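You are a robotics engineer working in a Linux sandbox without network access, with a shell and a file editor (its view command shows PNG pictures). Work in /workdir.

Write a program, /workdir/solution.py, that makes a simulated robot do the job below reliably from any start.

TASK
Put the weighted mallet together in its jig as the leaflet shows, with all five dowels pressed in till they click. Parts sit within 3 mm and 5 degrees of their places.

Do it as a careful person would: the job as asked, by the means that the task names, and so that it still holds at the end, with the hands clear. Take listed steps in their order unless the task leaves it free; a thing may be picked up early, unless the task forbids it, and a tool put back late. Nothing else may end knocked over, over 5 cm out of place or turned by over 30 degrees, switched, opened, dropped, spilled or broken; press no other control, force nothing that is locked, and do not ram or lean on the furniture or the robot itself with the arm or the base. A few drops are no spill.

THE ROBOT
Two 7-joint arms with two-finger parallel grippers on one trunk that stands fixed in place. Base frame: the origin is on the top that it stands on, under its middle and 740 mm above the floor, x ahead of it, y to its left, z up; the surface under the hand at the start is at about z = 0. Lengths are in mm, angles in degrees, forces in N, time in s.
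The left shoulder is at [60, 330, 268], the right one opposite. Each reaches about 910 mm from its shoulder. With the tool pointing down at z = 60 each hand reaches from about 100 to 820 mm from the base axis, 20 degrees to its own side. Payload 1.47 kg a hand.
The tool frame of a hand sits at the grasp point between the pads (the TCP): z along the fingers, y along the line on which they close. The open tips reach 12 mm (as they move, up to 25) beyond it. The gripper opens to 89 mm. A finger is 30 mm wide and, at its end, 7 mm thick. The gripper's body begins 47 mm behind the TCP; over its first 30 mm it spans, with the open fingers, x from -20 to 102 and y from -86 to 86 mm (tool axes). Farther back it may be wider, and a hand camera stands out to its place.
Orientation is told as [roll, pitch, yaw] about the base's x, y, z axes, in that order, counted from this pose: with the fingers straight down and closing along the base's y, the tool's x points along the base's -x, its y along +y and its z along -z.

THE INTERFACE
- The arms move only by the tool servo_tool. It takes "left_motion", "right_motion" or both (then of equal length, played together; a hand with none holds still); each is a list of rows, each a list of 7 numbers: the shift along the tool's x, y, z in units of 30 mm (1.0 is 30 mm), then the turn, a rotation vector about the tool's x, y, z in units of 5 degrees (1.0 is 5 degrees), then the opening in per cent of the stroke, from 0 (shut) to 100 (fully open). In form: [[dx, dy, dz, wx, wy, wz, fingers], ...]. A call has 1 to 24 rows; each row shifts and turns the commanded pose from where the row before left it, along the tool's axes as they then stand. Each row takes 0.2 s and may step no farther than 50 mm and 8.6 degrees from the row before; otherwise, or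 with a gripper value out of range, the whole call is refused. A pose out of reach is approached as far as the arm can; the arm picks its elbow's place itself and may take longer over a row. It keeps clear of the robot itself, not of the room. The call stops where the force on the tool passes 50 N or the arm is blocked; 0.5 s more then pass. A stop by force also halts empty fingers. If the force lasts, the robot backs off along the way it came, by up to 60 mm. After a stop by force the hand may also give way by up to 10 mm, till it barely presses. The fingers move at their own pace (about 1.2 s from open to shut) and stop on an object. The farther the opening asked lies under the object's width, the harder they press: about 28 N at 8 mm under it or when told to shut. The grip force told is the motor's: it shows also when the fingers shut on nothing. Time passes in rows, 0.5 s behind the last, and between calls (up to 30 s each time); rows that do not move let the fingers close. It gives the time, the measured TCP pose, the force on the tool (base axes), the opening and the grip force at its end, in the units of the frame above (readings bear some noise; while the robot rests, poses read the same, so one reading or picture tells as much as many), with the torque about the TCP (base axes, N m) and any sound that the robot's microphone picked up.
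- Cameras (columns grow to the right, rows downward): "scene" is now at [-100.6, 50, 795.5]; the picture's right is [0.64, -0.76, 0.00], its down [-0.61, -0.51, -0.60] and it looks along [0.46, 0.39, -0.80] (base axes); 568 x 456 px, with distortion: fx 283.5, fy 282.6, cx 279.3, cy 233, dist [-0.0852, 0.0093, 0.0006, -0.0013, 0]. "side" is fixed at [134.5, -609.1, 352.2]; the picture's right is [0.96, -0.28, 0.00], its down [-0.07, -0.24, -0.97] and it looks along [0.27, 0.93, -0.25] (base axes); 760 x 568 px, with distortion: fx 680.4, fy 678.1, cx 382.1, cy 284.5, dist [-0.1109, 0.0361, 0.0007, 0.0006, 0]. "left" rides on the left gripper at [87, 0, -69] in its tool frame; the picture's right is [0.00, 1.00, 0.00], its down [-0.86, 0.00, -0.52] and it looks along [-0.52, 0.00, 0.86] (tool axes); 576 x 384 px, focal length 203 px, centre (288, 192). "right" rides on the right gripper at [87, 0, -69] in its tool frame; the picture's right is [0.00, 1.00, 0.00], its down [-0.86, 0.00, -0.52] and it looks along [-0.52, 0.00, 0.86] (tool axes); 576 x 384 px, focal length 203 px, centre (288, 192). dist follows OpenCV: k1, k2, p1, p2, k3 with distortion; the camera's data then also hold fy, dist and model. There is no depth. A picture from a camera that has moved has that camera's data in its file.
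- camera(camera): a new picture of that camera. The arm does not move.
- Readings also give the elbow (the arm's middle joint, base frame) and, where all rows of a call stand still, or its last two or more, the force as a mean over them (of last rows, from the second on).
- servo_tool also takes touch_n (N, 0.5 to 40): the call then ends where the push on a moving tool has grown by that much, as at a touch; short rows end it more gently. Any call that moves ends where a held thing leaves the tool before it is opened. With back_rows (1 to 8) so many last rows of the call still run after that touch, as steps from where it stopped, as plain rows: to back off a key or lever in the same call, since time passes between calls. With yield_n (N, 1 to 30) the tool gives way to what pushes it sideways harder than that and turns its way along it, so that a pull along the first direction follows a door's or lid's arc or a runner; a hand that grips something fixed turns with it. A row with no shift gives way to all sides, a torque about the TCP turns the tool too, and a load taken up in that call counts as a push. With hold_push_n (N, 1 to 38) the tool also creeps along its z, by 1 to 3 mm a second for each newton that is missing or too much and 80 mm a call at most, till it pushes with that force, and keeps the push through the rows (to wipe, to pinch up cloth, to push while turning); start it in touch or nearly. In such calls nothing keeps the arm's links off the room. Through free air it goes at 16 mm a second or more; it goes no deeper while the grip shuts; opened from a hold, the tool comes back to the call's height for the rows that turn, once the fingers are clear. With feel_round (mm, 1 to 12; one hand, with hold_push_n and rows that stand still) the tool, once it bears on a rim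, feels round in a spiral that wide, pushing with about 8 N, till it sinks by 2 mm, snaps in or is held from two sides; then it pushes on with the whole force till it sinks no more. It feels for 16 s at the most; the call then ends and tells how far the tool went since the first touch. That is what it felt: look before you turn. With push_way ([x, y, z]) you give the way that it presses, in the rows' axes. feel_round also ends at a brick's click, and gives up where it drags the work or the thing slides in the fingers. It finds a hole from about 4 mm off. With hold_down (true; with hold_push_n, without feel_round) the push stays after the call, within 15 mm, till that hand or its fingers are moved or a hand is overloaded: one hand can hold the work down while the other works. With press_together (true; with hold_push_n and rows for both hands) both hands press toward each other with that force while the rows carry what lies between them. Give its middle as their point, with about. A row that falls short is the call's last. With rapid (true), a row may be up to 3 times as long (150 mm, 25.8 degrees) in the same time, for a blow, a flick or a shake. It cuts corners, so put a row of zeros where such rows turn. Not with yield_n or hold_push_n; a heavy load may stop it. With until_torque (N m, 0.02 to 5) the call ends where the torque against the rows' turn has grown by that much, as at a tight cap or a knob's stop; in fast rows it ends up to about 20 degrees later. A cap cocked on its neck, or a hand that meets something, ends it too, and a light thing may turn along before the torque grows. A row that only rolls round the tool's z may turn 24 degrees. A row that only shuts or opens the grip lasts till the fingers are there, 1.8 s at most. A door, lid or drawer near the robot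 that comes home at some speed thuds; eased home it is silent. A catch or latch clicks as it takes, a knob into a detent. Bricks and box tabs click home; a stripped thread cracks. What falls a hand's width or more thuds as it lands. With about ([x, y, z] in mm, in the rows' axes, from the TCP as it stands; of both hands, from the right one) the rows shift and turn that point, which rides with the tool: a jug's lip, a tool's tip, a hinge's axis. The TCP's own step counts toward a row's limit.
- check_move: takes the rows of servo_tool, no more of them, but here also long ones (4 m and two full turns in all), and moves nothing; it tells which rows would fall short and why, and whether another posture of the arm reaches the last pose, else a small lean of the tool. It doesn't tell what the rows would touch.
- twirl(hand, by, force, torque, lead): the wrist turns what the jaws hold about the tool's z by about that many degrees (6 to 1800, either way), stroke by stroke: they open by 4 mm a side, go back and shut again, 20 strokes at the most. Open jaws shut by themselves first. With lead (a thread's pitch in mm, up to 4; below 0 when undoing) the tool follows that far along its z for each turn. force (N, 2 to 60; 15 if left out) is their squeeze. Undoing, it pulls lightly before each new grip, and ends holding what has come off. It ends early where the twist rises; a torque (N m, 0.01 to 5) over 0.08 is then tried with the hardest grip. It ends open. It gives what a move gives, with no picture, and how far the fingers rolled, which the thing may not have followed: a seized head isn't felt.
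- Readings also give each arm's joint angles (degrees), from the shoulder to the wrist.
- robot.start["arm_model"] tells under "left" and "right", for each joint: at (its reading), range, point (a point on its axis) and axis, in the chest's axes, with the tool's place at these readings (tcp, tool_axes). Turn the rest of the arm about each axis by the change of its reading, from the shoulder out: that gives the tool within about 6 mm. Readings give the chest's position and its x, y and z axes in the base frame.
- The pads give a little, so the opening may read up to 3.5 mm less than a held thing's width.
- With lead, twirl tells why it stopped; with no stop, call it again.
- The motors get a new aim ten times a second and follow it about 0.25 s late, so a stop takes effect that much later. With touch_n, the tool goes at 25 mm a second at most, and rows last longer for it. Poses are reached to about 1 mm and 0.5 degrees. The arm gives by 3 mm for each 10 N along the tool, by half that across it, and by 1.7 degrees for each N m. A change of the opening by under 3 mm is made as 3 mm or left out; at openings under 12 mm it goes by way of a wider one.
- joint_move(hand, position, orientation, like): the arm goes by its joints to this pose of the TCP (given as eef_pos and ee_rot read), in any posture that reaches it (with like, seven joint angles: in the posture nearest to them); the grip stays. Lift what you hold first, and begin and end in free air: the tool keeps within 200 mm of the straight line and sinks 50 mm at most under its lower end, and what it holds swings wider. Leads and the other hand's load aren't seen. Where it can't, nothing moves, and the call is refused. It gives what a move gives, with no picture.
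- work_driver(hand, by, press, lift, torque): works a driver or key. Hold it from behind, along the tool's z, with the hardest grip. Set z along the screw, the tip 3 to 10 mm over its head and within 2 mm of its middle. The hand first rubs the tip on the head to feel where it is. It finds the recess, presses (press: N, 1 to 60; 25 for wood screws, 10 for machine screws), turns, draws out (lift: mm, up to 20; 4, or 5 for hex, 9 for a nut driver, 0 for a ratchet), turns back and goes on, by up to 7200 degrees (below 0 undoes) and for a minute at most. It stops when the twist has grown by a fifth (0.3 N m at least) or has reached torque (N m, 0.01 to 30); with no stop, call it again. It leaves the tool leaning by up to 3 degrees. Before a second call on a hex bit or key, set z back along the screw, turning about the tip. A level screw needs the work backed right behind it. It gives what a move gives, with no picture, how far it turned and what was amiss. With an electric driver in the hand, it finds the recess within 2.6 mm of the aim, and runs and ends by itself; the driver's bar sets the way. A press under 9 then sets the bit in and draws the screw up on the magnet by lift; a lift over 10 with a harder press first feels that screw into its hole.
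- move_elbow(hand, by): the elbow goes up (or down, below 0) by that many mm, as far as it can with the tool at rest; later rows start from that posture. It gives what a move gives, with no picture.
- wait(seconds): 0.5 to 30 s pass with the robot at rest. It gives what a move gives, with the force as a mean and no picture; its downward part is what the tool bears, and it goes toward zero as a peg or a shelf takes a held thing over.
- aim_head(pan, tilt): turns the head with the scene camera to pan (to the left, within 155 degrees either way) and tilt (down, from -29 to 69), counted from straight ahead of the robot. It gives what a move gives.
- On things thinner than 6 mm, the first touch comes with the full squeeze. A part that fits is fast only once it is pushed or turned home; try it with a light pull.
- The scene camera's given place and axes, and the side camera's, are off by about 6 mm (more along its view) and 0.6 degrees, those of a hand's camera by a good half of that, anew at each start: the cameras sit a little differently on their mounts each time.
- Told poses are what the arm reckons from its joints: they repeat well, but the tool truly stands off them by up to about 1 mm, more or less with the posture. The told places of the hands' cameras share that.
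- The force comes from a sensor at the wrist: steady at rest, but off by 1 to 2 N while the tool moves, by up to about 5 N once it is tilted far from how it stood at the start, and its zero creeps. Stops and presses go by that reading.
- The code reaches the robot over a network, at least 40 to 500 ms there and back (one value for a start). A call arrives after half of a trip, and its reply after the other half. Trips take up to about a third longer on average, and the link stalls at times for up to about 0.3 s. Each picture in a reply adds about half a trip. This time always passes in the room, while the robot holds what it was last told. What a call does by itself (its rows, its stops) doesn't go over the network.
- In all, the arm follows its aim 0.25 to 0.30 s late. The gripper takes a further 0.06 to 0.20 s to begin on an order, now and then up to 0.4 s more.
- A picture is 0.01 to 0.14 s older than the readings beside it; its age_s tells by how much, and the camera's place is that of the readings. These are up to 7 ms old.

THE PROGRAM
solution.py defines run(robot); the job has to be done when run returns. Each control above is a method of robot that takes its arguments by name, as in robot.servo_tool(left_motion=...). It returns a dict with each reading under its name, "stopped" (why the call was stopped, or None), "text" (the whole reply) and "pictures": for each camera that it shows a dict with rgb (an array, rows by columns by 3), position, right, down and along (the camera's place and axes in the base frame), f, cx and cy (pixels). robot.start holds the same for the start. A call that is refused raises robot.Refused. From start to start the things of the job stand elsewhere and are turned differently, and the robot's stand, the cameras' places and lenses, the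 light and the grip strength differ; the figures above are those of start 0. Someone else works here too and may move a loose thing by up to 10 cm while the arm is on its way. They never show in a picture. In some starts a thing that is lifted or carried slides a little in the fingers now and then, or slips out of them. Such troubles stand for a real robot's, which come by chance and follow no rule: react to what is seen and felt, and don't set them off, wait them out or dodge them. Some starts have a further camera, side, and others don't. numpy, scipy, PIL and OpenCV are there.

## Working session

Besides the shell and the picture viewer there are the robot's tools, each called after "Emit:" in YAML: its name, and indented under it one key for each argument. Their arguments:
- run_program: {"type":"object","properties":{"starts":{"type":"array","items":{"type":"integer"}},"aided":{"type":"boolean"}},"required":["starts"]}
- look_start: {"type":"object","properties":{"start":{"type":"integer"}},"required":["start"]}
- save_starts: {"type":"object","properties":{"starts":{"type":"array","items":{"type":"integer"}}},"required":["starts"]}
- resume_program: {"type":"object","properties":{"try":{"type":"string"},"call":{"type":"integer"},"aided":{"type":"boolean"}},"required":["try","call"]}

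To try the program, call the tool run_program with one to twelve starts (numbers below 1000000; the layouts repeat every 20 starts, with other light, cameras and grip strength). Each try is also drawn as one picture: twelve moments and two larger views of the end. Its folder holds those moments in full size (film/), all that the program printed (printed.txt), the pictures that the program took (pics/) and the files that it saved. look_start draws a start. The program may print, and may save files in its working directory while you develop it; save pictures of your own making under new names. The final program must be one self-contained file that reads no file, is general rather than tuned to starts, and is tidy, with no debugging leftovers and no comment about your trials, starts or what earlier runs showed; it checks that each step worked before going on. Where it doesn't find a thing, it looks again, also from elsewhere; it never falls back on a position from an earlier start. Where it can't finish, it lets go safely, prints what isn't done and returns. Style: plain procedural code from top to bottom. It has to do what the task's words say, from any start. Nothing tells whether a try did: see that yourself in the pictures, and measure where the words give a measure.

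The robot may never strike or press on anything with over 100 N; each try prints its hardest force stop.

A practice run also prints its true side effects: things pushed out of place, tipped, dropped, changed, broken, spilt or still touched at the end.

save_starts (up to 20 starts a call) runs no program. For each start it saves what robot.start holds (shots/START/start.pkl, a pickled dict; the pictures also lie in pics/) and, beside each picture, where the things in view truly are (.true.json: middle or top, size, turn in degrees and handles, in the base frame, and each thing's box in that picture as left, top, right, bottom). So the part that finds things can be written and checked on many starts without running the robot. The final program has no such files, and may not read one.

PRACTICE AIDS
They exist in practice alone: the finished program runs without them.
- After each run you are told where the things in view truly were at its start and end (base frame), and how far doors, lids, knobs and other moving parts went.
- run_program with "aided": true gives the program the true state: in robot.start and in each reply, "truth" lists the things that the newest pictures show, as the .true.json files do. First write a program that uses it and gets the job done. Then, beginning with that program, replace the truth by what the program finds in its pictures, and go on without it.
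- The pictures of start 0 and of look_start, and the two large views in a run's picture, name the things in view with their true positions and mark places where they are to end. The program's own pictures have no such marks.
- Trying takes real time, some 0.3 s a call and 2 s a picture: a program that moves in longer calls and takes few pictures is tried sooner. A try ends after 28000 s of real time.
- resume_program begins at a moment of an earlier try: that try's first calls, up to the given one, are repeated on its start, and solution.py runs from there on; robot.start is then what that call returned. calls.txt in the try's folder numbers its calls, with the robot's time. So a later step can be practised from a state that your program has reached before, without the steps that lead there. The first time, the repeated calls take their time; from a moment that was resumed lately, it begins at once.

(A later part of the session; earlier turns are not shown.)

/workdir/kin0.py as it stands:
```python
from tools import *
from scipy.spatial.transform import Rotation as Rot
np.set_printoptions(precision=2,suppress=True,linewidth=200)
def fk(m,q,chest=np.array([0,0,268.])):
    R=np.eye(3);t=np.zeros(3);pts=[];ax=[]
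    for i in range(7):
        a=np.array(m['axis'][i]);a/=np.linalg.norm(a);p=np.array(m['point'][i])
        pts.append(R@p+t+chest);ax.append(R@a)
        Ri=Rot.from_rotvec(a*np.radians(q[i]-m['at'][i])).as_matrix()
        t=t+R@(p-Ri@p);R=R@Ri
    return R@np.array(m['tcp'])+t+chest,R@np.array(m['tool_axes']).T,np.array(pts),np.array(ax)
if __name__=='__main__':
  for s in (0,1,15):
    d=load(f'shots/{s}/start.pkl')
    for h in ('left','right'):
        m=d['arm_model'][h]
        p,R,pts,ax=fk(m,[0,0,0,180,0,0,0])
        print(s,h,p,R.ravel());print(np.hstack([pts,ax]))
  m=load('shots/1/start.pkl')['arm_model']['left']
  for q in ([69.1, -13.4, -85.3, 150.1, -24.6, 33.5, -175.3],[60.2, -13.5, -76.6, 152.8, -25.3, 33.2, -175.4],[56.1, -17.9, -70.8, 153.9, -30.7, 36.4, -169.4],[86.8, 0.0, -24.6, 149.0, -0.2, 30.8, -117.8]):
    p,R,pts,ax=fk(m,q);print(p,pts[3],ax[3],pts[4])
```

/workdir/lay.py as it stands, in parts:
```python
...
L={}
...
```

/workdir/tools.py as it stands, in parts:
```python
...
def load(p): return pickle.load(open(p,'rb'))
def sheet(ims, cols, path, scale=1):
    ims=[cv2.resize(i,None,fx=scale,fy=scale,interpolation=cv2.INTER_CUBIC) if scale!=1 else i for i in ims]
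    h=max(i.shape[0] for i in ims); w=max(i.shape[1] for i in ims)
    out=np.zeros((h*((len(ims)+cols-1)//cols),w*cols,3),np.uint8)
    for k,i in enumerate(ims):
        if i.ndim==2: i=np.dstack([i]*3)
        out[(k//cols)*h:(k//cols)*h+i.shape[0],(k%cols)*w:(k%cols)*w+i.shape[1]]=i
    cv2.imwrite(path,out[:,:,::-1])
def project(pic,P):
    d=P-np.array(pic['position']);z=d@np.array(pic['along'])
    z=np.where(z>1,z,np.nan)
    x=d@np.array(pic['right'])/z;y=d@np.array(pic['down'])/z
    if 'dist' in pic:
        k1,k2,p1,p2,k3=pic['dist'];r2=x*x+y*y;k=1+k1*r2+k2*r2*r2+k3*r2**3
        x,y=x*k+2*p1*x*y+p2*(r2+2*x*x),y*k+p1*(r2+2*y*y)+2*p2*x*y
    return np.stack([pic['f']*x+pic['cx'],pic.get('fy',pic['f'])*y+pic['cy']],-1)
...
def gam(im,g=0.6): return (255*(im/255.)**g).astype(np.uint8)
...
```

```bash
cd /workdir && cat > show.sh <<'E'
grep -v -E '^(left_|right_|chest|head|time_s|jm |left joints|stopped in|down|grip|up |the left|stops so)' $1/printed.txt | sed -E "s/the force on the tool changed by as much as was asked; the commanded pose now lies on the row.s line, as far along as the tool got/TOUCH/g; s/ \| None \| \{\}//; s/'stopped in row[^}]*//; s/'stops so far': '[^']*'//; s/ M \[[^]]*\]//; s/\.0\b//g; s/ gf [0-9.]+//" | cut -c1-230
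E
sh show.sh runs/005_start20 | head -120
```

```text
go right [ 300 -430  330] -> [300.2, -429, 331.1] [0, 0, 0] [42.6, -61, -35, 133.3, -30.6, 100.9, -162.6] F [0.5, 0.3, 0] gap 88.7 t 4.2 []
hover [465.1, 250, 52.8] [0, 0.1, -90.1] F [0.1, 0.5, -0.8] gap 58.1 t 22.1
touch [464.9, 249.8, 47.6] [0, 0.2, -90.1] F [0.4, 0.2, 0.1] gap 58.1 t 23.8 | stopped in row 5 (left hand): TOUCH | {}
feel [465.1, 248.8, 39.3] [0.2, -1, -89.8] F [-0.4, 0.6, 0.8] gap 58.1 t 29.8 | stopped in row 3 (left hand): it sank and bears again, or is held from two sides; the commanded pose is now the measured one | {'the left tool went si
open [465.2, 248.8, 39.3] [0.2, -1, -89.8] F [0.3, 0.4, 0] gap 71.1 t 31.1
   truth [{'name': 'marked cheek', 'centre': [465, 250, 17], 'size': [130, 58, 18], 'yaw': 90, 'tilt': 0, 'foot_top_z': [8, 26]}]
hover [445.1, 291.2, 90.1] [0, 0, 179.9] F [0.3, 0.3, -0.1] gap 9.9 t 43.6
   dowels [([445, 292, 59], [33, 86], 0), ([344, 68, 31], [4, 58], 0), ([380, 112, 31], [4, 58], 0), ([416, 68, 31], [4, 58], 0), ([452, 112, 31], [4, 58], 0)]
push8 [445.6, 291, 75.7] [0, -0.1, 179.9] F [-0.6, 0.2, 3.1] gap 9.9 t 46.3
   dowels [([445, 292, 45], [18, 72], 0), ([344, 68, 31], [4, 58], 0), ([380, 112, 31], [4, 58], 0), ([416, 68, 31], [4, 58], 0), ([452, 112, 31], [4, 58], 0)]
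push12 [446.8, 291, 73.2] [0.1, 0.1, 179.8] F [-3.1, -0.3, 13.1] gap 9.9 t 49
   dowels [([446, 292, 43], [16, 70], 2), ([344, 68, 31], [4, 58], 0), ([380, 112, 31], [4, 58], 0), ([416, 68, 31], [4, 58], 0), ([452, 112, 31], [4, 58], 0)]
push16 [447.4, 290.8, 72.7] [0, 0.3, 179.9] F [-2.4, 0.6, 14.6] gap 9.9 t 51.8
   dowels [([447, 292, 43], [16, 70], 2), ([344, 68, 31], [4, 58], 0), ([380, 112, 31], [4, 58], 0), ([416, 68, 31], [4, 58], 0), ([452, 112, 31], [4, 58], 0)]
push20 [448.9, 290.9, 66.8] [-0.1, 0.5, 180] F [-2.5, 1.6, 17.2] gap 9.9 t 54.5
   dowels [([447, 291, 42], [15, 69], 2), ([344, 68, 31], [4, 58], 0), ([380, 112, 31], [4, 58], 0), ([416, 68, 31], [4, 58], 0), ([452, 112, 31], [4, 58], 0)]
push24 [449.7, 291, 51.7] [0, 0.5, 180] F [-1.9, 0.9, 21.1] gap 9.9 t 57.2 | None | {'heard': 'snap'}
   dowels [([447, 291, 38], [11, 65], 2), ([344, 68, 31], [4, 58], 0), ([380, 112, 31], [4, 58], 0), ([416, 68, 31], [4, 58], 0), ([452, 112, 31], [4, 58], 0)]
   dowels [([446, 291, 38], [11, 65], 1), ([344, 68, 31], [4, 58], 0), ([380, 112, 31], [4, 58], 0), ([416, 68, 31], [4, 58], 0), ([452, 112, 31], [4, 58], 0)]
hover [445.8, 209, 89.9] [-0.1, 0, -179.9] F [0.5, 0.5, 0] gap 9.9 t 74.3
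   dowels [([446, 291, 38], [11, 65], 1), ([446, 210, 58], [31, 85], 0), ([380, 112, 31], [4, 58], 0), ([416, 68, 31], [4, 58], 0), ([452, 112, 31], [4, 58], 0)]
push8 [446.5, 208.5, 75.4] [-0.1, -0.1, -179.9] F [-2.1, 1, 7.9] gap 9.9 t 77
   dowels [([446, 291, 38], [11, 65], 1), ([446, 209, 44], [17, 71], 1), ([380, 112, 31], [4, 58], 0), ([416, 68, 31], [4, 58], 0), ([452, 112, 31], [4, 58], 0)]
push12 [447.3, 208.4, 74.6] [-0.1, 0.1, -179.9] F [-2.2, 1, 10.7] gap 9.9 t 79.8
   dowels [([446, 291, 38], [11, 65], 1), ([447, 209, 43], [16, 70], 2), ([380, 112, 31], [4, 58], 0), ([416, 68, 31], [4, 58], 0), ([452, 112, 31], [4, 58], 0)]
push16 [447.7, 208.2, 73.7] [-0.1, 0.2, -179.9] F [-3.8, 1.5, 15.7] gap 9.9 t 82.5
   dowels [([446, 291, 38], [11, 65], 1), ([447, 209, 43], [16, 70], 3), ([380, 112, 31], [4, 58], 0), ([416, 68, 31], [4, 58], 0), ([452, 112, 31], [4, 58], 0)]
push20 [448.8, 208.2, 67.9] [0, 0.5, -179.9] F [-2.4, 1.9, 18.2] gap 9.9 t 85.2
   dowels [([446, 291, 38], [11, 65], 1), ([447, 209, 43], [16, 70], 2), ([380, 112, 31], [4, 58], 0), ([416, 68, 31], [4, 58], 0), ([452, 112, 31], [4, 58], 0)]
push24 [450, 208.3, 51.7] [0.1, 0.5, -179.9] F [-1, 2, 19.4] gap 9.9 t 88 | None | {'heard': 'snap'}
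   dowels [([446, 291, 38], [11, 65], 1), ([447, 209, 38], [11, 65], 2), ([380, 112, 31], [4, 58], 0), ([416, 68, 31], [4, 58], 0), ([452, 112, 31], [4, 58], 0)]
   dowels [([446, 291, 38], [12, 65], 1), ([446, 209, 38], [11, 65], 1), ([380, 112, 31], [4, 58], 0), ([416, 68, 31], [4, 58], 0), ([452, 112, 31], [4, 58], 0)]
hover [464.7, 250.4, 90.3] [0.1, 0.1, -179.9] F [0.2, 0.4, 0.2] gap 9.9 t 101.1
   dowels [([446, 291, 38], [12, 65], 1), ([446, 209, 38], [11, 65], 1), ([464, 251, 59], [33, 86], 0), ([416, 68, 31], [4, 58], 0), ([452, 112, 31], [4, 58], 0)]
touch [464.9, 249.7, 82.2] [0.1, 0, -179.9] F [0.3, 0.3, 0.3] gap 9.9 t 103 | stopped in row 6 (left hand): TOUCH | {}
feel [464.7, 249.4, 74] [0.2, 0.3, -179.9] F [0.9, 0.1, 0.8] gap 9.9 t 106.2 | stopped in row 3 (left hand): it sank and bears again, or is held from two sides; the commanded pose is now the measured one | {'the left tool went sin
   dowels [([445, 291, 38], [12, 65], 1), ([445, 209, 38], [12, 65], 1), ([464, 250, 43], [17, 70], 1), ([416, 68, 31], [4, 58], 0), ([452, 112, 31], [4, 58], 0)]
touch [464.6, 249.3, 95.1] [0.2, 0.3, -179.8] F [0.1, 0.6, 0.8] gap 0 t 111.6 | stopped in row 6 (left hand): TOUCH | {}
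tip8 [466.1, 248.9, 94.9] [0.2, 0.5, -179.8] F [-1.4, 0.3, 8.1] gap 0 t 114.2
   dowels [([445, 291, 38], [12, 65], 1), ([445, 209, 38], [12, 65], 1), ([465, 250, 43], [16, 70], 2), ([416, 68, 31], [4, 58], 0), ([452, 112, 31], [4, 58], 0)]
tip12 [467, 248.7, 94.8] [0.3, 0.6, -179.8] F [-3.3, 1.2, 13.9] gap 0 t 116.9
   dowels [([446, 291, 38], [12, 65], 1), ([446, 209, 38], [12, 65], 1), ([466, 250, 43], [16, 70], 3), ([416, 68, 31], [4, 58], 0), ([452, 112, 31], [4, 58], 0)]
tip16 [467.5, 248.3, 94.6] [0.3, 0.7, -179.8] F [-3.2, 0.4, 15.2] gap 0 t 119.7
   dowels [([446, 291, 38], [12, 65], 1), ([446, 209, 38], [12, 65], 1), ([466, 249, 43], [16, 70], 4), ([416, 68, 31], [4, 58], 0), ([452, 112, 31], [4, 58], 0)]
tip20 [468, 248.3, 94.4] [0.4, 0.9, -179.9] F [-3.3, 0, 18.4] gap 0 t 122.4
   dowels [([446, 291, 38], [12, 65], 1), ([447, 209, 38], [12, 65], 1), ([467, 249, 43], [16, 70], 4), ([416, 68, 31], [4, 58], 0), ([452, 112, 31], [4, 58], 0)]
tip24 [468.7, 248.1, 94.4] [0.4, 0.9, -179.8] F [-6, 0.5, 24.8] gap 0 t 125.1
   dowels [([447, 291, 38], [12, 65], 1), ([447, 209, 38], [12, 65], 1), ([467, 249, 43], [16, 70], 4), ([416, 68, 31], [4, 58], 0), ([452, 112, 31], [4, 58], 0)]
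tip28 [469, 248, 94.2] [0.4, 0.9, -179.8] F [-8.2, 1.1, 29.2] gap 0 t 127.8
   dowels [([447, 291, 38], [12, 65], 1), ([447, 209, 38], [12, 65], 1), ([467, 249, 43], [15, 70], 5), ([416, 68, 31], [4, 58], 0), ([452, 112, 31], [4, 58], 0)]
tip32 [469.3, 247.9, 93.5] [0.4, 0.8, -179.8] F [-10.6, 1.6, 33.6] gap 0 t 130.6
   dowels [([447, 291, 38], [12, 65], 1), ([447, 209, 38], [12, 65], 1), ([467, 249, 42], [15, 70], 5), ([416, 68, 31], [4, 58], 0), ([452, 112, 31], [4, 58], 0)]
tip38 [469.5, 247.9, 93.2] [0.4, 0.9, -179.9] F [-12.7, 2.1, 37.6] gap 0 t 133.3
   dowels [([447, 291, 38], [12, 65], 1), ([447, 209, 38], [12, 65], 1), ([468, 249, 42], [15, 69], 5), ([416, 68, 31], [4, 58], 0), ([452, 112, 31], [4, 58], 0)]
   dowels [([446, 291, 38], [12, 65], 1), ([447, 209, 38], [12, 65], 1), ([466, 250, 42], [15, 69], 0), ([416, 68, 31], [4, 58], 0), ([452, 112, 31], [4, 58], 0)]
hover [484.4, 290.6, 89.4] [0, 0, -179.8] F [-0.1, 0.5, 0] gap 9.9 t 148.1
   dowels [([446, 291, 38], [12, 65], 1), ([447, 209, 38], [12, 65], 1), ([466, 250, 42], [15, 69], 0), ([484, 291, 59], [32, 85], 0), ([452, 112, 31], [4, 58], 0)]
touch [485.1, 290.2, 78.2] [0, 0, -179.9] F [-0.2, 0.4, -0.7] gap 9.9 t 150.4 | stopped in row 8 (left hand): TOUCH | {}
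   dowels [([446, 291, 38], [12, 65], 1), ([446, 209, 38], [12, 65], 1), ([465, 250, 42], [15, 69], 0), ([485, 291, 46], [20, 73], 0), ([452, 112, 31], [4, 58], 0)]
touch30 [491.5, 289.9, 96.5] [0.2, 1, -179.9] F [-0.8, 0.5, 2] gap 0 t 158.1 | stopped in row 13 (left hand): TOUCH | {}
   dowels [([447, 291, 39], [12, 65], 1), ([447, 209, 39], [12, 65], 1), ([466, 250, 42], [15, 69], 0), ([486, 290, 45], [18, 72], 2), ([452, 112, 31], [4, 58], 0)]
   dowels [([446, 291, 38], [12, 65], 1), ([447, 209, 38], [12, 65], 1), ([466, 250, 42], [15, 69], 0), ([486, 290, 45], [18, 72], 2), ([452, 112, 31], [4, 58], 0)]
hover [484.8, 209.6, 90] [0.1, 0.1, -179.8] F [0.1, 0.5, 0.3] gap 9.9 t 173.4
   dowels [([446, 291, 38], [12, 65], 1), ([447, 209, 38], [12, 65], 1), ([466, 250, 42], [15, 69], 0), ([486, 290, 45], [18, 72], 2), ([484, 210, 58], [32, 85], 0)]
touch [485, 209, 83.1] [0.1, 0, -179.9] F [0.2, 0.5, 0.4] gap 9.9 t 175.3 | stopped in row 6 (left hand): TOUCH | {}
feel [485.9, 209.5, 74.4] [0.3, -0.3, -179.9] F [0, -0.1, 0.5] gap 9.9 t 179.1 | stopped in row 3 (left hand): it sank and bears again, or is held from two sides; the commanded pose is now the measured one | {'the left tool went s
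   dowels [([446, 292, 38], [12, 65], 1), ([446, 210, 38], [12, 65], 1), ([465, 251, 42], [15, 69], 0), ([486, 291, 45], [18, 72], 2), ([485, 210, 43], [16, 70], 1)]
touch [486.4, 209.6, 95] [0.3, -0.4, -179.9] F [0.1, 0.4, 0.8] gap 0 t 184.6 | stopped in row 7 (left hand): TOUCH | {}
tip30 [493.3, 207.8, 94.5] [0.6, 0.8, -179.8] F [-2.5, 1.7, 29.6] gap 0 t 187.6
   dowels [([449, 292, 43], [16, 70], 7), ([449, 210, 43], [16, 70], 7), ([469, 251, 44], [17, 72], 6), ([489, 291, 45], [18, 73], 8), ([489, 209, 43], [16, 70], 10)]
   dowels [([446, 292, 38], [12, 65], 1), ([446, 210, 38], [12, 65], 1), ([466, 251, 42], [15, 69], 0), ([486, 291, 45], [18, 72], 2), ([485, 209, 43], [16, 70], 1)]
hover [385.6, 250.1, 81] [-0.1, 0.1, -179.9] F [0.1, 0.8, -0.9] gap 32 t 201.2
touch [385.7, 250.2, 56.3] [-0.1, 0.1, -179.9] F [0.4, 0.9, 0.5] gap 32 t 205 | stopped in row 14 (left hand): TOUCH | {}
push [385.7, 250, 56.3] [-0.1, 0.2, -179.9] F [-1.5, 2.7, 7.8] gap 32 t 206.9
open [385.6, 250, 56.3] [-0.1, 0.2, -179.9] F [0.1, 0.5, 0] gap 49.3 t 208.6
   truth [{'name': 'mallet handle', 'centre': [371, 251, 37], 'size': [32, 261, 22], 'yaw': -90, 'tilt': 0, 'foot_top_z': [26, 48]}]
hover [465, 291.4, 103] [0.1, 0, -90.1] F [0.1, 0.5, 0.2] gap 0 t 224.4
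touch [465.1, 290.8, 55.2] [0, 0, -90.1] F [0, 0.4, 0.1] gap 0 t 228.3
push [466.6, 290.6, 50.8] [0.8, -0.1, -90.1] F [-2.2, 0.7, 9.7] gap 0 t 230.2
open [465.3, 289.2, 62.2] [1.8, -0.2, -90.3] F [-2.9, 0.3, 5.5] gap 49 t 233.1 | stopped in row 1 (left hand): the force on the tool passed its limit at 68 N (the readings are from after the stop); the commanded pose is now the me
   truth [{'name': 'core block', 'centre': [229, 47, 11], 'size': [48, 58, 22], 'yaw': -136, 'tilt': 0, 'foot_top_z': [0, 22]}, {'name': 'core block', 'centre': [334, -29, 11], 'size': [48, 58, 22], 'yaw': 80, 'tilt': 0, 'foot_top
hover [465.4, 209.2, 102.9] [-0.1, 0.2, -90.1] F [0.3, 0.6, -0.2] gap 58.1 t 250.2 | None | {}
touch [465.4, 209.4, 81.5] [-0.2, 0.2, -90.1] F [0.3, 0.1, 1] gap 58.1 t 252.8 | stopped in row 9 (left hand): TOUCH | {, }
push [466.5, 208.7, 80.7] [-0.4, 0.5, -90.1] F [-2.1, 0.4, 9.3] gap 58.1 t 254.7 | None | {}
open [466.5, 208.7, 80.8] [-0.4, 0.6, -90.1] F [0.2, 0.2, 0.1] gap 66.3 t 256.4 | None | {}
   truth [{'name': 'core block', 'centre': [229, 47, 11], 'size': [48, 58, 22], 'yaw': -136, 'tilt': 0, 'foot_top_z': [0, 22]}, {'name': 'core block', 'centre': [466, 210, 59], 'size': [48, 58, 22], 'yaw': -90, 'tilt': 3, 'foot_to
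hover [465, 290.3, 86.8] [-0.1, 0.1, 179.9] F [0.3, 0.5, -0.7] gap 19.7 t 270.6 | None | {}
touch [464.8, 291.4, 70.6] [-0.1, 0.1, 179.9] F [0.2, 0.7, -0.5] gap 19.7 t 273.7 | None | {}
push [466.3, 290.9, 61.6] [-0.1, 0.2, 179.9] F [-3.2, 0.8, 11.3] gap 19.7 t 275.6 | None | {}
open [466.2, 292.5, 61.8] [-0.1, 0.1, -179.9] F [0, 3, 0.7] gap 29.2 t 277.4 | None | {}
   truth [{'name': 'brass weight', 'centre': [167, 139, 11], 'size': [20, 20, 21], 'yaw': -4, 'tilt': 0, 'foot_top_z': [0, 21]}, {'name': 'brass weight', 'centre': [465, 290, 37], 'size': [20, 20, 21], 'yaw': 35, 'tilt': 0, 'foot_
hover [467.3, 206.4, 95.6] [-0.1, 0, 179.8] F [-1.6, -0.5, 15.7] gap 20.1 t 291.1 | None | {}
touch [467.3, 206.4, 95.9] [-0.3, -0.2, 179.9] F [-0.7, 1.1, 3.2] gap 20.1 t 292.3 | stopped in row 3 (left hand): TOUCH | {, }
feel [468.2, 203.3, 95.2] [-0.3, 0.2, 179.9] F [3.7, 4.4, 5.4] gap 20.1 t 309.5 | None | {'the left tool went since the first touch': [1, -3.2, -0.7], }
open [468.3, 203.2, 96] [-0.3, 0.1, 179.9] F [0.6, -0.3, 1.7] gap 29.6 t 311.6 | None | {}
   truth [{'name': 'brass weight', 'centre': [464, 209, 37], 'size': [20, 20, 21], 'yaw': -17, 'tilt': 0, 'foot_top_z': [26, 47]}, {'name': 'brass weight', 'centre': [464, 291, 37], 'size': [20, 20, 21], 'yaw': 35, 'tilt': 0, 'foo
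hover [467, 249.8, 101.3] [0.4, 0.1, -90.2] F [0.2, 0.8, 4.2] gap 58.1 t 328.7 | None | {}
touch [466.8, 249.8, 99.3] [0.3, -0.1, -90.2] F [0.9, 0.3, 1.1] gap 58.1 t 330.2 | stopped in row 4 (left hand): TOUCH | {, }
feel [463.6, 249.5, 98.1] [0.1, -0.2, -89.4] F [2, -0.1, 6.9] gap 58.1 t 347.5 | None | {'the left tool went since the first touch': [-2.5, -0.5, -1], }
open [463.4, 249.7, 98.3] [0.1, -0.2, -89.4] F [0.2, 0.8, 0] gap 67.3 t 349.7 | None | {}
   truth [{'name': 'red cheek', 'centre': [465, 252, 77], 'size': [130, 58, 18], 'yaw': -90, 'tilt': 8, 'foot_top_z': [58, 96]}]
```

```bash
cd /workdir && grep -n -E '^(down|grip|up )' runs/005_start20/printed.txt | sed -n 19,27p | cut -c1-260; grep -n -B1 -A1 'left the tool' runs/005_start20/printed.txt | cut -c1-250; python3 -c "
from tools import *
d='runs/005_start20/'
for nm,key in [('marked','marked')]+[(f'dowel{i}','dowel') for i in range(5)]+[('handle','handle'),('block0','block'),('block1','block'),('brass0','brass'),('brass1','brass'),('red','red')]:
  s=nm
  for c in 'cdef':
    try:o=load(d+nm+'_'+c+'.pkl');p=np.array(o['r']['left_eef_pos'])
    except: continue
    ts=[t for t in o['truth'] if key in t['name']]
    if not ts: continue
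    t=min(ts,key=lambda t:np.linalg.norm(np.array(t['centre'])-p))
    s+=f' {c} {np.round(np.array(t[\"centre\"])-p,1)} {t[\"tilt\"]}'
  print(s)
"
```

```text
129:down [334.1, 395.8, 29.8] [0.0, 0.0, 179.2] F [0.3, 0.3, 0.4] M [-0.04, 0.03, 0.0] gap 62.6 gf 0.1 t 194.5 | None | {}
130:grip [334.1, 395.8, 30.1] [-0.1, 0.1, 179.1] F [0.8, 0.7, 0.6] M [-0.04, 0.24, -0.04] gap 32.0 gf 27.8 t 196.3 | None | {}
131:up [333.2, 396.0, 150.5] [0.0, 0.1, 179.1] F [0.4, 0.5, -1.3] M [-0.08, 0.02, 0.0] gap 32.0 gf 28.0 t 198.2 | None | {}
162:down [228.5, 48.1, 31.8] [-0.1, 0.1, -129.2] F [-0.3, 0.6, 0.2] M [-0.08, -0.05, 0.0] gap 80.2 gf 0.0 t 215.6 | None | {}
163:grip [228.4, 48.3, 31.7] [-0.1, 0.1, -129.2] F [0.0, 0.7, 0.7] M [-0.09, -0.03, 0.0] gap 58.1 gf 27.6 t 217.7 | None | {}
164:up [227.7, 47.9, 135.6] [-0.1, 0.2, -129.2] F [0.1, 0.3, 0.0] M [-0.05, -0.01, 0.0] gap 47.6 gf 0.2 t 219.5 | stopped in row 6 (left hand): the held thing left the tool; the commanded pose is now the measured one | {'stopped in row 6 (left hand)': 'the hel
195:down [334.2, -29.0, 32.0] [-0.2, -0.1, 80.2] F [0.4, 0.5, 0.3] M [-0.08, 0.03, 0.0] gap 80.2 gf 0.1 t 241.0 | None | {'stops so far': '1, the hardest at 68 N'}
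196:grip [334.2, -28.9, 32.3] [0.0, 0.1, 80.1] F [0.3, 0.4, 0.3] M [-0.06, 0.01, 0.0] gap 58.1 gf 27.1 t 243.1 | None | {'stops so far': '1, the hardest at 68 N'}
197:up [333.8, -28.9, 150.3] [0.1, 0.1, 80.1] F [0.1, 0.7, -0.3] M [-0.09, 0.01, 0.0] gap 58.1 gf 27.4 t 245.0 | None | {'stops so far': '1, the hardest at 68 N'}
163-grip [228.4, 48.3, 31.7] [-0.1, 0.1, -129.2] F [0.0, 0.7, 0.7] M [-0.09, -0.03, 0.0] gap 58.1 gf 27.6 t 217.7 | None | {}
164:up [227.7, 47.9, 135.6] [-0.1, 0.2, -129.2] F [0.1, 0.3, 0.0] M [-0.05, -0.01, 0.0] gap 47.6 gf 0.2 t 219.5 | stopped in row 6 (left hand): the held thing left the tool; the commanded pose is now the measured one | {'stopped in row 6 (left hand)'
165-jm left [465. 291. 150.] [  5.5  -5.8   0.  137.2   0.   48.6  95.5] -> [464.5, 289.9, 149.9] [0.1, 0.0, -90.1] [5.8, -5.9, -0.2, 137.3, 0.0, 48.6, 95.5] dt 2.7 None
marked c [ -0.2  -0.5 -22.9] 0 d [  0.2  -0.5 -23.2] 0 e [  0.1   1.  -23.5] 0 f [ -1.1   1.  -23.8] 0
dowel0 c [  0.2   0.8 -30.9] 0 d [  0.2   0.3 -31. ] 0
dowel1 c [  0.1   1.  -31.3] 0 d [  0.9   0.9 -31.4] 0
dowel2 c [  0.1   0.9 -30.8] 0 d [  0.3   0.2 -30.2] 0
dowel3 c [ -0.3   0.9 -31. ] 0 d [ -0.1   0.6 -31.4] 0
dowel4 c [ -0.1   1.2 -31.4] 0 d [  0.2   0.5 -31.3] 0
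handle c [-15.1   0.2 -19.1] 0 d [-14.2   1.  -19.5] 0 e [-14.4   0.4 -19.7] 0 f [-14.6   0.9 -19. ] 0
block0 c [ -0.4  -0.3 -20.7] 0 d [   1.3   -0.9 -124.6] 0 e [-235.5 -242.9 -138.9] 0 f [-236.  -244.4  -92. ] 0
block1 c [ -0.2  -0.1 -21.3] 0 d [  0.2  -0.1 -21.3] 0 e [  0.1   1.1 -21.1] 0 f [ -0.4   0.8 -20.9] 0
brass0 c [ -0.1   1.1 -23.1] 0 d [ -0.9   1.1 -24.8] 0 e [ -0.2   1.1 -24.9] 0 f [ -1.    0.7 -24.8] 0
brass1 c [ -1.    0.9 -22.7] 0 d [ -0.4   0.7 -23. ] 0 e [ -0.8   1.  -23. ] 0 f [ -1.3   0.6 -22.6] 9
red c [  0.1   0.9 -18.8] 0 d [ -0.8   0.8 -18.9] 0 e [ -0.3   1.4 -18.5] 0 f [  0.    1.2 -18.3] 1
```

```bash
cd /workdir && cat > col.py <<'E'
from tools import *
import json,glob
from lay import L
np.set_printoptions(precision=2,suppress=True,linewidth=200)
def chroma(rgb):
    l=np.log(cv2.GaussianBlur(rgb.astype(np.float32),(0,0),1.0)+6)
    return np.dstack([l[...,0]-l[...,1],l[...,1]-l[...,2],l.mean(2)])
res={}
for s in range(20):
    st=load(f'shots/{s}/start.pkl')
    for cam in ('left','right'):
        pic=st['pictures'][cam];c=chroma(pic['rgb'])
        top=c[:220].reshape(-1,3);top=top[top[:,2]>np.log(50)]
        w=np.array([0.05,0.05])
        for r in (0.25,0.12,0.06): w=np.median(top[np.linalg.norm(top[:,:2]-w,axis=1)<r][:,:2],0)
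        res.setdefault('white',[]).append(np.r_[w,0])
        def samp(P):
            uv=project(pic,np.array(P,float))
            if not np.isfinite(uv).all() or uv[:,0].min()<3 or uv[:,0].max()>572 or uv[:,1].min()<3 or uv[:,1].max()>215: return None
            return np.median(c[uv[:,1].round().astype(int),uv[:,0].round().astype(int)],0)-np.r_[w,0]
        d=[i[1] for i in L[s] if i[0]=='dowel']
        kx=380 if min(abs(np.array([p[0] for p in d])[:,None]-np.array([308,344,380,416,452])).min(1))<2 else 330
        p=d[0];i=round((p[0]-kx+72)/36);ky=p[1]-(22 if i%2==0 else -22);jx,jy=kx+85,ky+160
        extra=[('jig',[jx-80,jy,8],[90,120,16],0),('rack',[kx,ky,10],[150,20,20],0),('table',[jx+10,jy+105,0],[30,10,0],0),('wall',[jx,jy+420,0],[200,30,0],0),('table2',[jx,jy+370,0],[200,30,0],0)]
        for n,p,sz,yaw in L[s]+extra:
            t=np.radians(yaw);R=np.array([[np.cos(t),-np.sin(t),0],[np.sin(t),np.cos(t),0],[0,0,1]])
            if n=='leaflet':
                P=[R@[a*190,-96+b,b*1.37]+[p[0],p[1],0] for a in np.linspace(-1,1,9) for b in (6,10,14)]
                v=samp([R@[a*190,-96-b,0]+[p[0],p[1],0] for a in np.linspace(-1,1,9) for b in (10,14)]);v2=samp(P)
                if v is not None and v2 is not None: res.setdefault('leaf-step',[]).append(v2-v)
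            else: P=[R@[a*sz[0],b*sz[1],sz[2]/2]+p for a in np.linspace(-.35,.35,5) for b in np.linspace(-.35,.35,5)]
            v=samp(P)
            if v is not None: res.setdefault(n,[]).append(v)
for n,v in res.items():
    v=np.array(v);print(n,len(v),'min',v.min(0),'10%',np.percentile(v,10,0),'med',np.median(v,0),'90%',np.percentile(v,90,0),'max',v.max(0))
sheet([gam(load(f'shots/{s}/start.pkl')['pictures'][c]['rgb'],0.8) for s in (1,5,10,14,15,18) for c in ('left','right')],4,'v/a.png',0.8)
E
python3 col.py
```

```text
white 40 min [-0.03 -0.08  0.  ] 10% [-0.01 -0.05  0.  ] med [0.04 0.   0.  ] 90% [0.09 0.07 0.  ] max [0.16 0.1  0.  ]
brass weight 36 min [0.01 0.07 3.9 ] 10% [0.08 0.27 4.04] med [0.18 0.68 4.49] 90% [0.21 0.85 4.85] max [0.23 0.93 5.29]
dowel 158 min [ 0.01 -0.    4.52] 10% [0.07 0.09 4.65] med [0.16 0.26 4.8 ] 90% [0.19 0.3  5.  ] max [0.2  0.32 5.25]
mallet handle 14 min [0.06 0.23 4.45] 10% [0.1  0.25 4.53] med [0.11 0.27 4.87] 90% [0.12 0.29 5.15] max [0.12 0.3  5.32]
jig 34 min [0.12 0.27 4.49] 10% [0.12 0.28 4.61] med [0.14 0.29 4.78] 90% [0.15 0.3  5.04] max [0.15 0.31 5.18]
rack 30 min [0.16 0.27 4.65] 10% [0.17 0.27 4.73] med [0.18 0.29 4.87] 90% [0.19 0.3  5.04] max [0.19 0.31 5.18]
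table 38 min [-0.01 -0.01  3.57] 10% [-0.   -0.    4.22] med [0.01 0.   4.58] 90% [0.1  0.24 4.86] max [0.14 0.39 5.2 ]
wall 19 min [-0.03 -0.02  3.74] 10% [-0.02 -0.02  3.78] med [-0.01 -0.01  3.91] 90% [-0.   -0.    4.06] max [0.   0.   4.29]
table2 20 min [-0.   -0.01  4.  ] 10% [-0.   -0.01  4.04] med [ 0.01 -0.    4.21] 90% [0.01 0.   4.38] max [0.01 0.01 4.58]
leaf-step 20 min [-0.02  0.04  0.23] 10% [-0.01  0.05  0.27] med [-0.01  0.06  0.35] 90% [-0.    0.07  0.41] max [-0.    0.08  0.47]
leaflet 20 min [-0.    0.05  4.71] 10% [-0.    0.06  4.76] med [-0.    0.07  4.9 ] 90% [0.   0.07 5.06] max [0.   0.08 5.15]
red cheek 19 min [0.61 0.15 3.42] 10% [0.63 0.16 3.65] med [0.7  0.2  3.89] 90% [0.74 0.24 4.09] max [0.75 0.26 4.16]
vice screw 35 min [-0.03 -0.    4.27] 10% [-0.02  0.01  4.42] med [-0.01  0.01  4.65] 90% [-0.    0.04  4.76] max [0.01 0.07 4.84]
core block 27 min [0.1  0.26 4.68] 10% [0.1  0.27 4.74] med [0.11 0.29 4.87] 90% [0.12 0.31 5.07] max [0.12 0.31 5.14]
```

View /workdir/v/a.png

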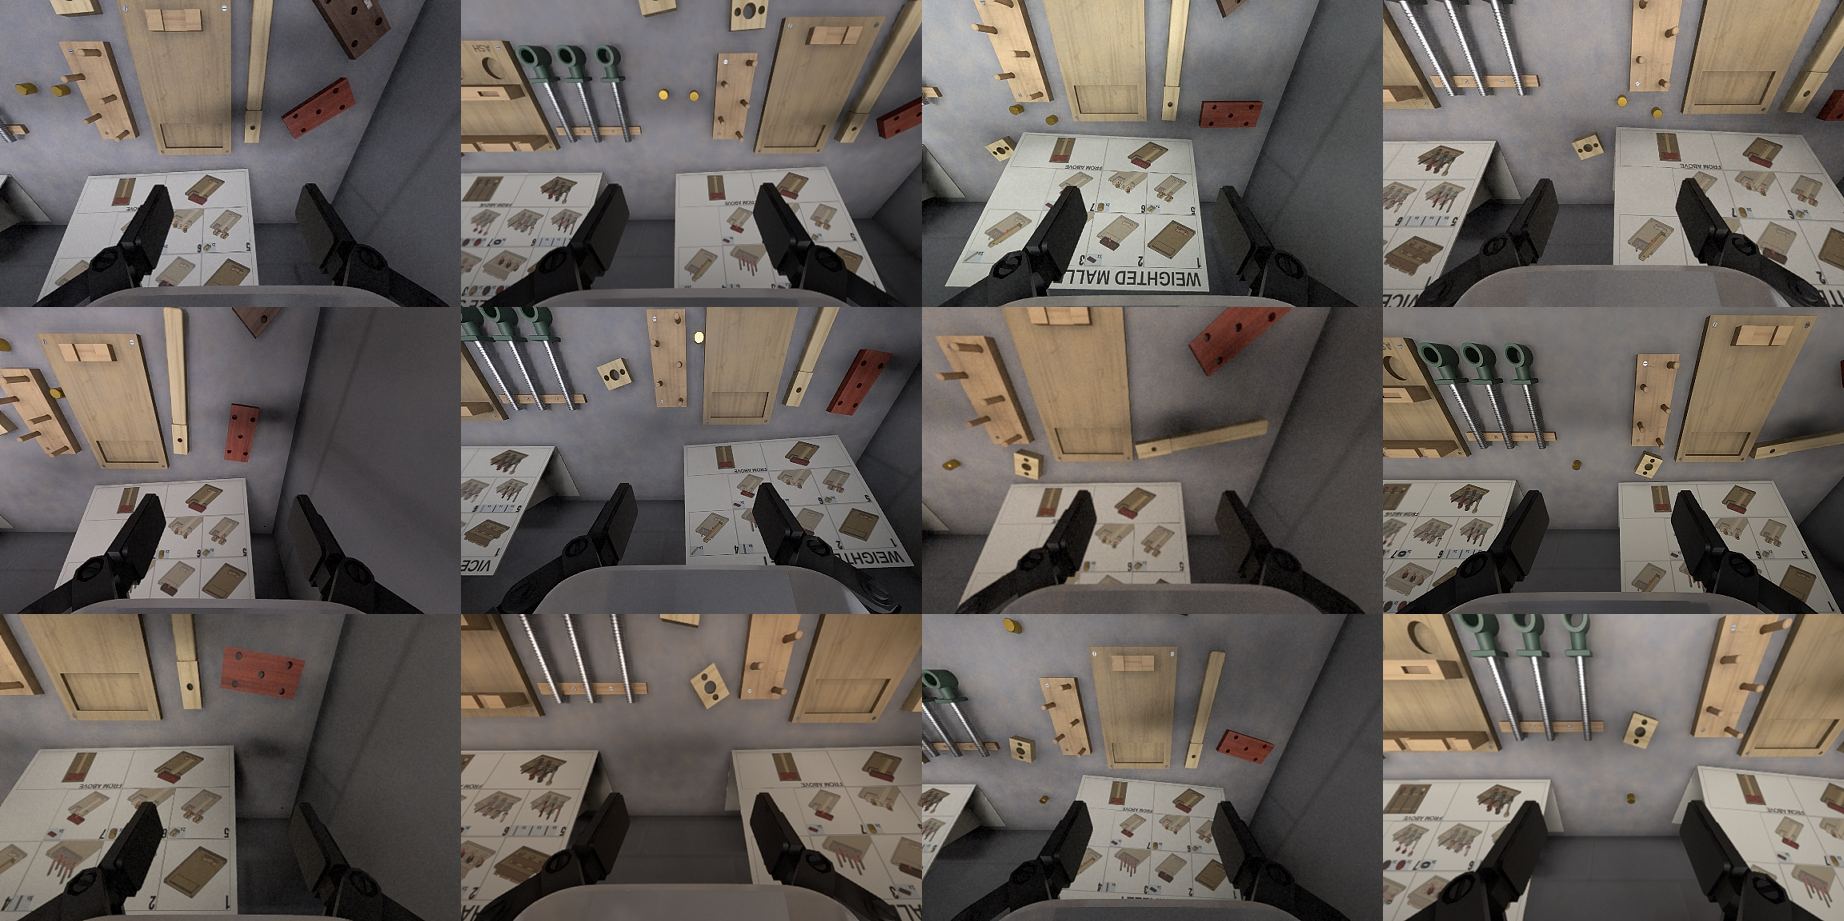

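```bash
cd /workdir && df -h . | tail -1; du -sh runs/*; ls runs/005_start20/pics | head -8; cat armshape.py | head -40; python3 -c "
from tools import *
import pprint
st=load('shots/0/start.pkl')
for h in ('left','right'):
  for k,v in st['arm_model'][h].items(): print(h,k,v)
print([k for k in st]); print({k:v for k,v in st['pictures']['left'].items() if k!='rgb'})
print(load('P0.pkl'))
"; cat runs/005_start20/pics/005_left.json
```

```text
/dev/vda        252G  1.8G   80G   3% /
25M	runs/002_start1
50M	runs/003_start0
94M	runs/004_start0
101M	runs/005_start20
000_left.json
000_left.png
000_right.json
000_right.png
000_scene.json
000_scene.png
000_side.json
000_side.png
from kin0 import *
def draw(pic,m,q,scale=2.2,balls=None):
    im=cv2.resize(gam(pic['rgb'],0.6),None,fx=scale,fy=scale,interpolation=cv2.INTER_CUBIC)
    p,R,pts,ax=fk(m,q)
    P=lambda X:tuple(int(v*scale) for v in project(pic,np.array(X)[None])[0])
    for i in range(7):
        if i in (1,3,5):
            for k in range(-150,151,50): cv2.circle(im,P(pts[i]+ax[i]*k),4 if k else 7,(255,0,0) if k>0 else (0,0,255),-1)
    for a,b in zip(np.vstack([pts,p])[:-1],np.vstack([pts,p])[1:]): cv2.line(im,P(a),P(b),(0,255,0),1)
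    return im
if __name__=='__main__':
    ims=[]
    for s in (1,5,13,18):
        d=load(f'shots/{s}/start.pkl');ims.append(draw(d['pictures']['scene'],d['arm_model']['left'],d['left_joint angles'],1.6))
    m=load('shots/0/start.pkl')['arm_model']['left']
    for n in ('s9','d9'):
        d=load(f'runs/003_start0/{n}.pkl');ims.append(draw(d['pic'],m,d['r']['left_joint angles'],1.6 if n[0]=='s' else 1.2))
    sheet(ims,2,'v/a.png')
left at [-51.4, -22.59, 12.9, 117.54, 4.95, 84.61, 140.03]
left range [[-175.0, 175.0], [-116.0, 118.0], [-175.0, 175.0], [-3.0, 181.0], [-175.0, 175.0], [-95.0, 178.0], [-175.0, 175.0]]
left point [[60.0, 330.0, 0.0], [60.0, 330.0, 0.0], [-10.2, 242.0, 270.5], [28.4, 271.6, 290.2], [299.8, 490.1, 334.6], [299.8, 490.1, 334.6], [358.0, 538.8, 237.5]]
left axis [[0.0, 0.0, -1.0], [-0.7816, 0.6238, 0.0], [0.2397, 0.3003, -0.9233], [-0.6333, 0.7692, 0.0858], [-0.7633, -0.639, 0.0948], [-0.6419, 0.7668, -0.0001], [0.0006, 0.0006, 1.0]]
left slides [False, False, False, False, False, False, False]
left tcp [357.9, 538.7, 87.7]
left tool_axes [[-1.0, 0.0007, 0.0006], [0.0007, 1.0, -0.0006], [-0.0006, -0.0006, -1.0]]
right at [26.0, 24.3, 14.76, 79.72, -6.22, 76.82, -139.04]
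right range [[-175.0, 175.0], [-116.0, 118.0], [-175.0, 175.0], [-3.0, 181.0], [-175.0, 175.0], [-95.0, 178.0], [-175.0, 175.0]]
right point [[60.0, -330.0, 0.0], [60.0, -330.0, 0.0], [168.4, -277.1, 267.1], [204.1, -244.8, 246.2], [474.8, -21.2, 242.8], [474.8, -21.2, 242.8], [532.2, 28.5, 145.7]]
right axis [[0.0, 0.0, 1.0], [-0.4383, 0.8988, 0.0], [0.3699, 0.1804, 0.9114], [-0.6325, 0.7674, 0.1048], [0.7356, 0.6376, -0.2288], [-0.6551, 0.7556, -0.0006], [-0.0003, -0.001, -1.0]]
right slides [False, False, False, False, False, False, False]
right tcp [532.2, 28.3, -4.1]
right tool_axes [[-1.0, 0.0006, 0.0003], [0.0006, 1.0, -0.001], [-0.0003, -0.001, -1.0]]
['stopped', 'text', 'time_s', 'left_eef_pos', 'left_ee_rot', 'left_contact_force', 'left_moment', 'left_finger_gap', 'left_grasp_force', 'left_joint angles', 'left_elbow', 'right_eef_pos', 'right_ee_rot', 'right_contact_force', 'right_moment', 'right_finger_gap', 'right_grasp_force', 'right_joint angles', 'right_elbow', 'chest position', 'chest axes', 'head pan, tilt', 'pictures', 'arm_model']
{'position': array([271.5, 539.7, 425. ]), 'right': array([ 1.1e-03,  1.0e+00, -6.0e-04]), 'down': array([ 8.563e-01, -6.000e-04,  5.165e-01]), 'along': array([ 0.5165, -0.0012, -0.8563]), 'f': 202.6, 'cx': 288.0, 'cy': 192.0, 'age_s': 0.107}
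{'f': 202.6, 'k1': 0, 'm0': np.float64(-2.210924372039901), 'm1': np.float64(2.255476180582539), 'm2': np.float64(-4.291242798295866), 'm3': np.float64(-0.0012702232236057153), 'm4': np.float64(0.06474840519757868), 'm5': np.float64(0.3098302338516722), 'x': np.float64(464.9183115415726), 'y': np.float64(250.881149639418), 'yaw': np.float64(-0.028926194556943056), 'jz': 16, 'jx0': np.float64(-224.71450651912718), 'jx1': np.float64(47.798132825551285), 'jw': np.float64(84.64806910010402), 'px': np.float64(29.93696108748092), 'py': np.float64(65.93387319079643), 'pz': np.float64(8.088745814547472), 'rx0': np.float64(-209.6395171464618), 'rx1': np.float64(-184.85305442711342), 'ry0': np.float64(17.39956418287414), 'ry1': np.float64(39.72937624338907), 'rz': np.float64(32.11692071445995), 'rz0': np.float64(26.143278452356604), 'sx0': np.float64(-212.85174528156196), 'sx1': np.float64(39.00140208330051), 'sy': np.float64(74.98118943126329), 'sz': np.float64(0.3809041335296369), 'sr': np.float64(3.6789177107079465), 'kx': np.float64(-84.85431166191854), 'ky': np.float64(-159.84671925712942), 'kl': np.float64(87.79054927418555), 'kw': np.float64(35.854706616312704), 'kz': np.float64(20.094073668608438), 'dz': np.float64(56.42381316390331), 'dr': np.float64(4.896082145871298)}cat: runs/005_start20/pics/005_left.json: No such file or directory
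```

```bash
cd /workdir && python3 -c "
from tools import *
d='runs/003_start0/'
a=load(d+'mk1.pkl')['pic']['rgb'];b=load(d+'han2.pkl')['pic']['rgb'];c=load('runs/005_start20/handle_d.pkl')['pic']['rgb'];e=load('runs/005_start20/brass0_d.pkl')['pic']['rgb'];f=load('runs/005_start20/dowel1_d.pkl')['pic']['rgb'];g=load('runs/005_start20/dowel4_i.pkl')['pic']['rgb']
cr=lambda im,x,y:cv2.resize(gam(im[y:y+150,x:x+150],0.7),None,fx=4,fy=4,interpolation=cv2.INTER_CUBIC)
sheet([cr(a,400,60),cr(b,215,60),cr(c,215,130),cr(e,215,160),cr(f,215,160),cr(g,150,110)],3,'v/a.png')
l=np.log(cv2.GaussianBlur(a.astype(np.float32),(0,0),1.5)+6);u=l[...,0]-l[...,1];v=l[...,1]-l[...,2]
print('table',np.median(u[:80,200:350]),np.median(v[:80,200:350]),'cheek',np.median(u[130:150,270:310]),np.median(v[130:150,270:310]),np.median(u[190:200,265:300]),np.median(v[190:200,265:300]))
"
```

```text
table 0.0759716 0.087195635 cheek 0.27897787 0.23437881 0.35974336 0.30712497
```

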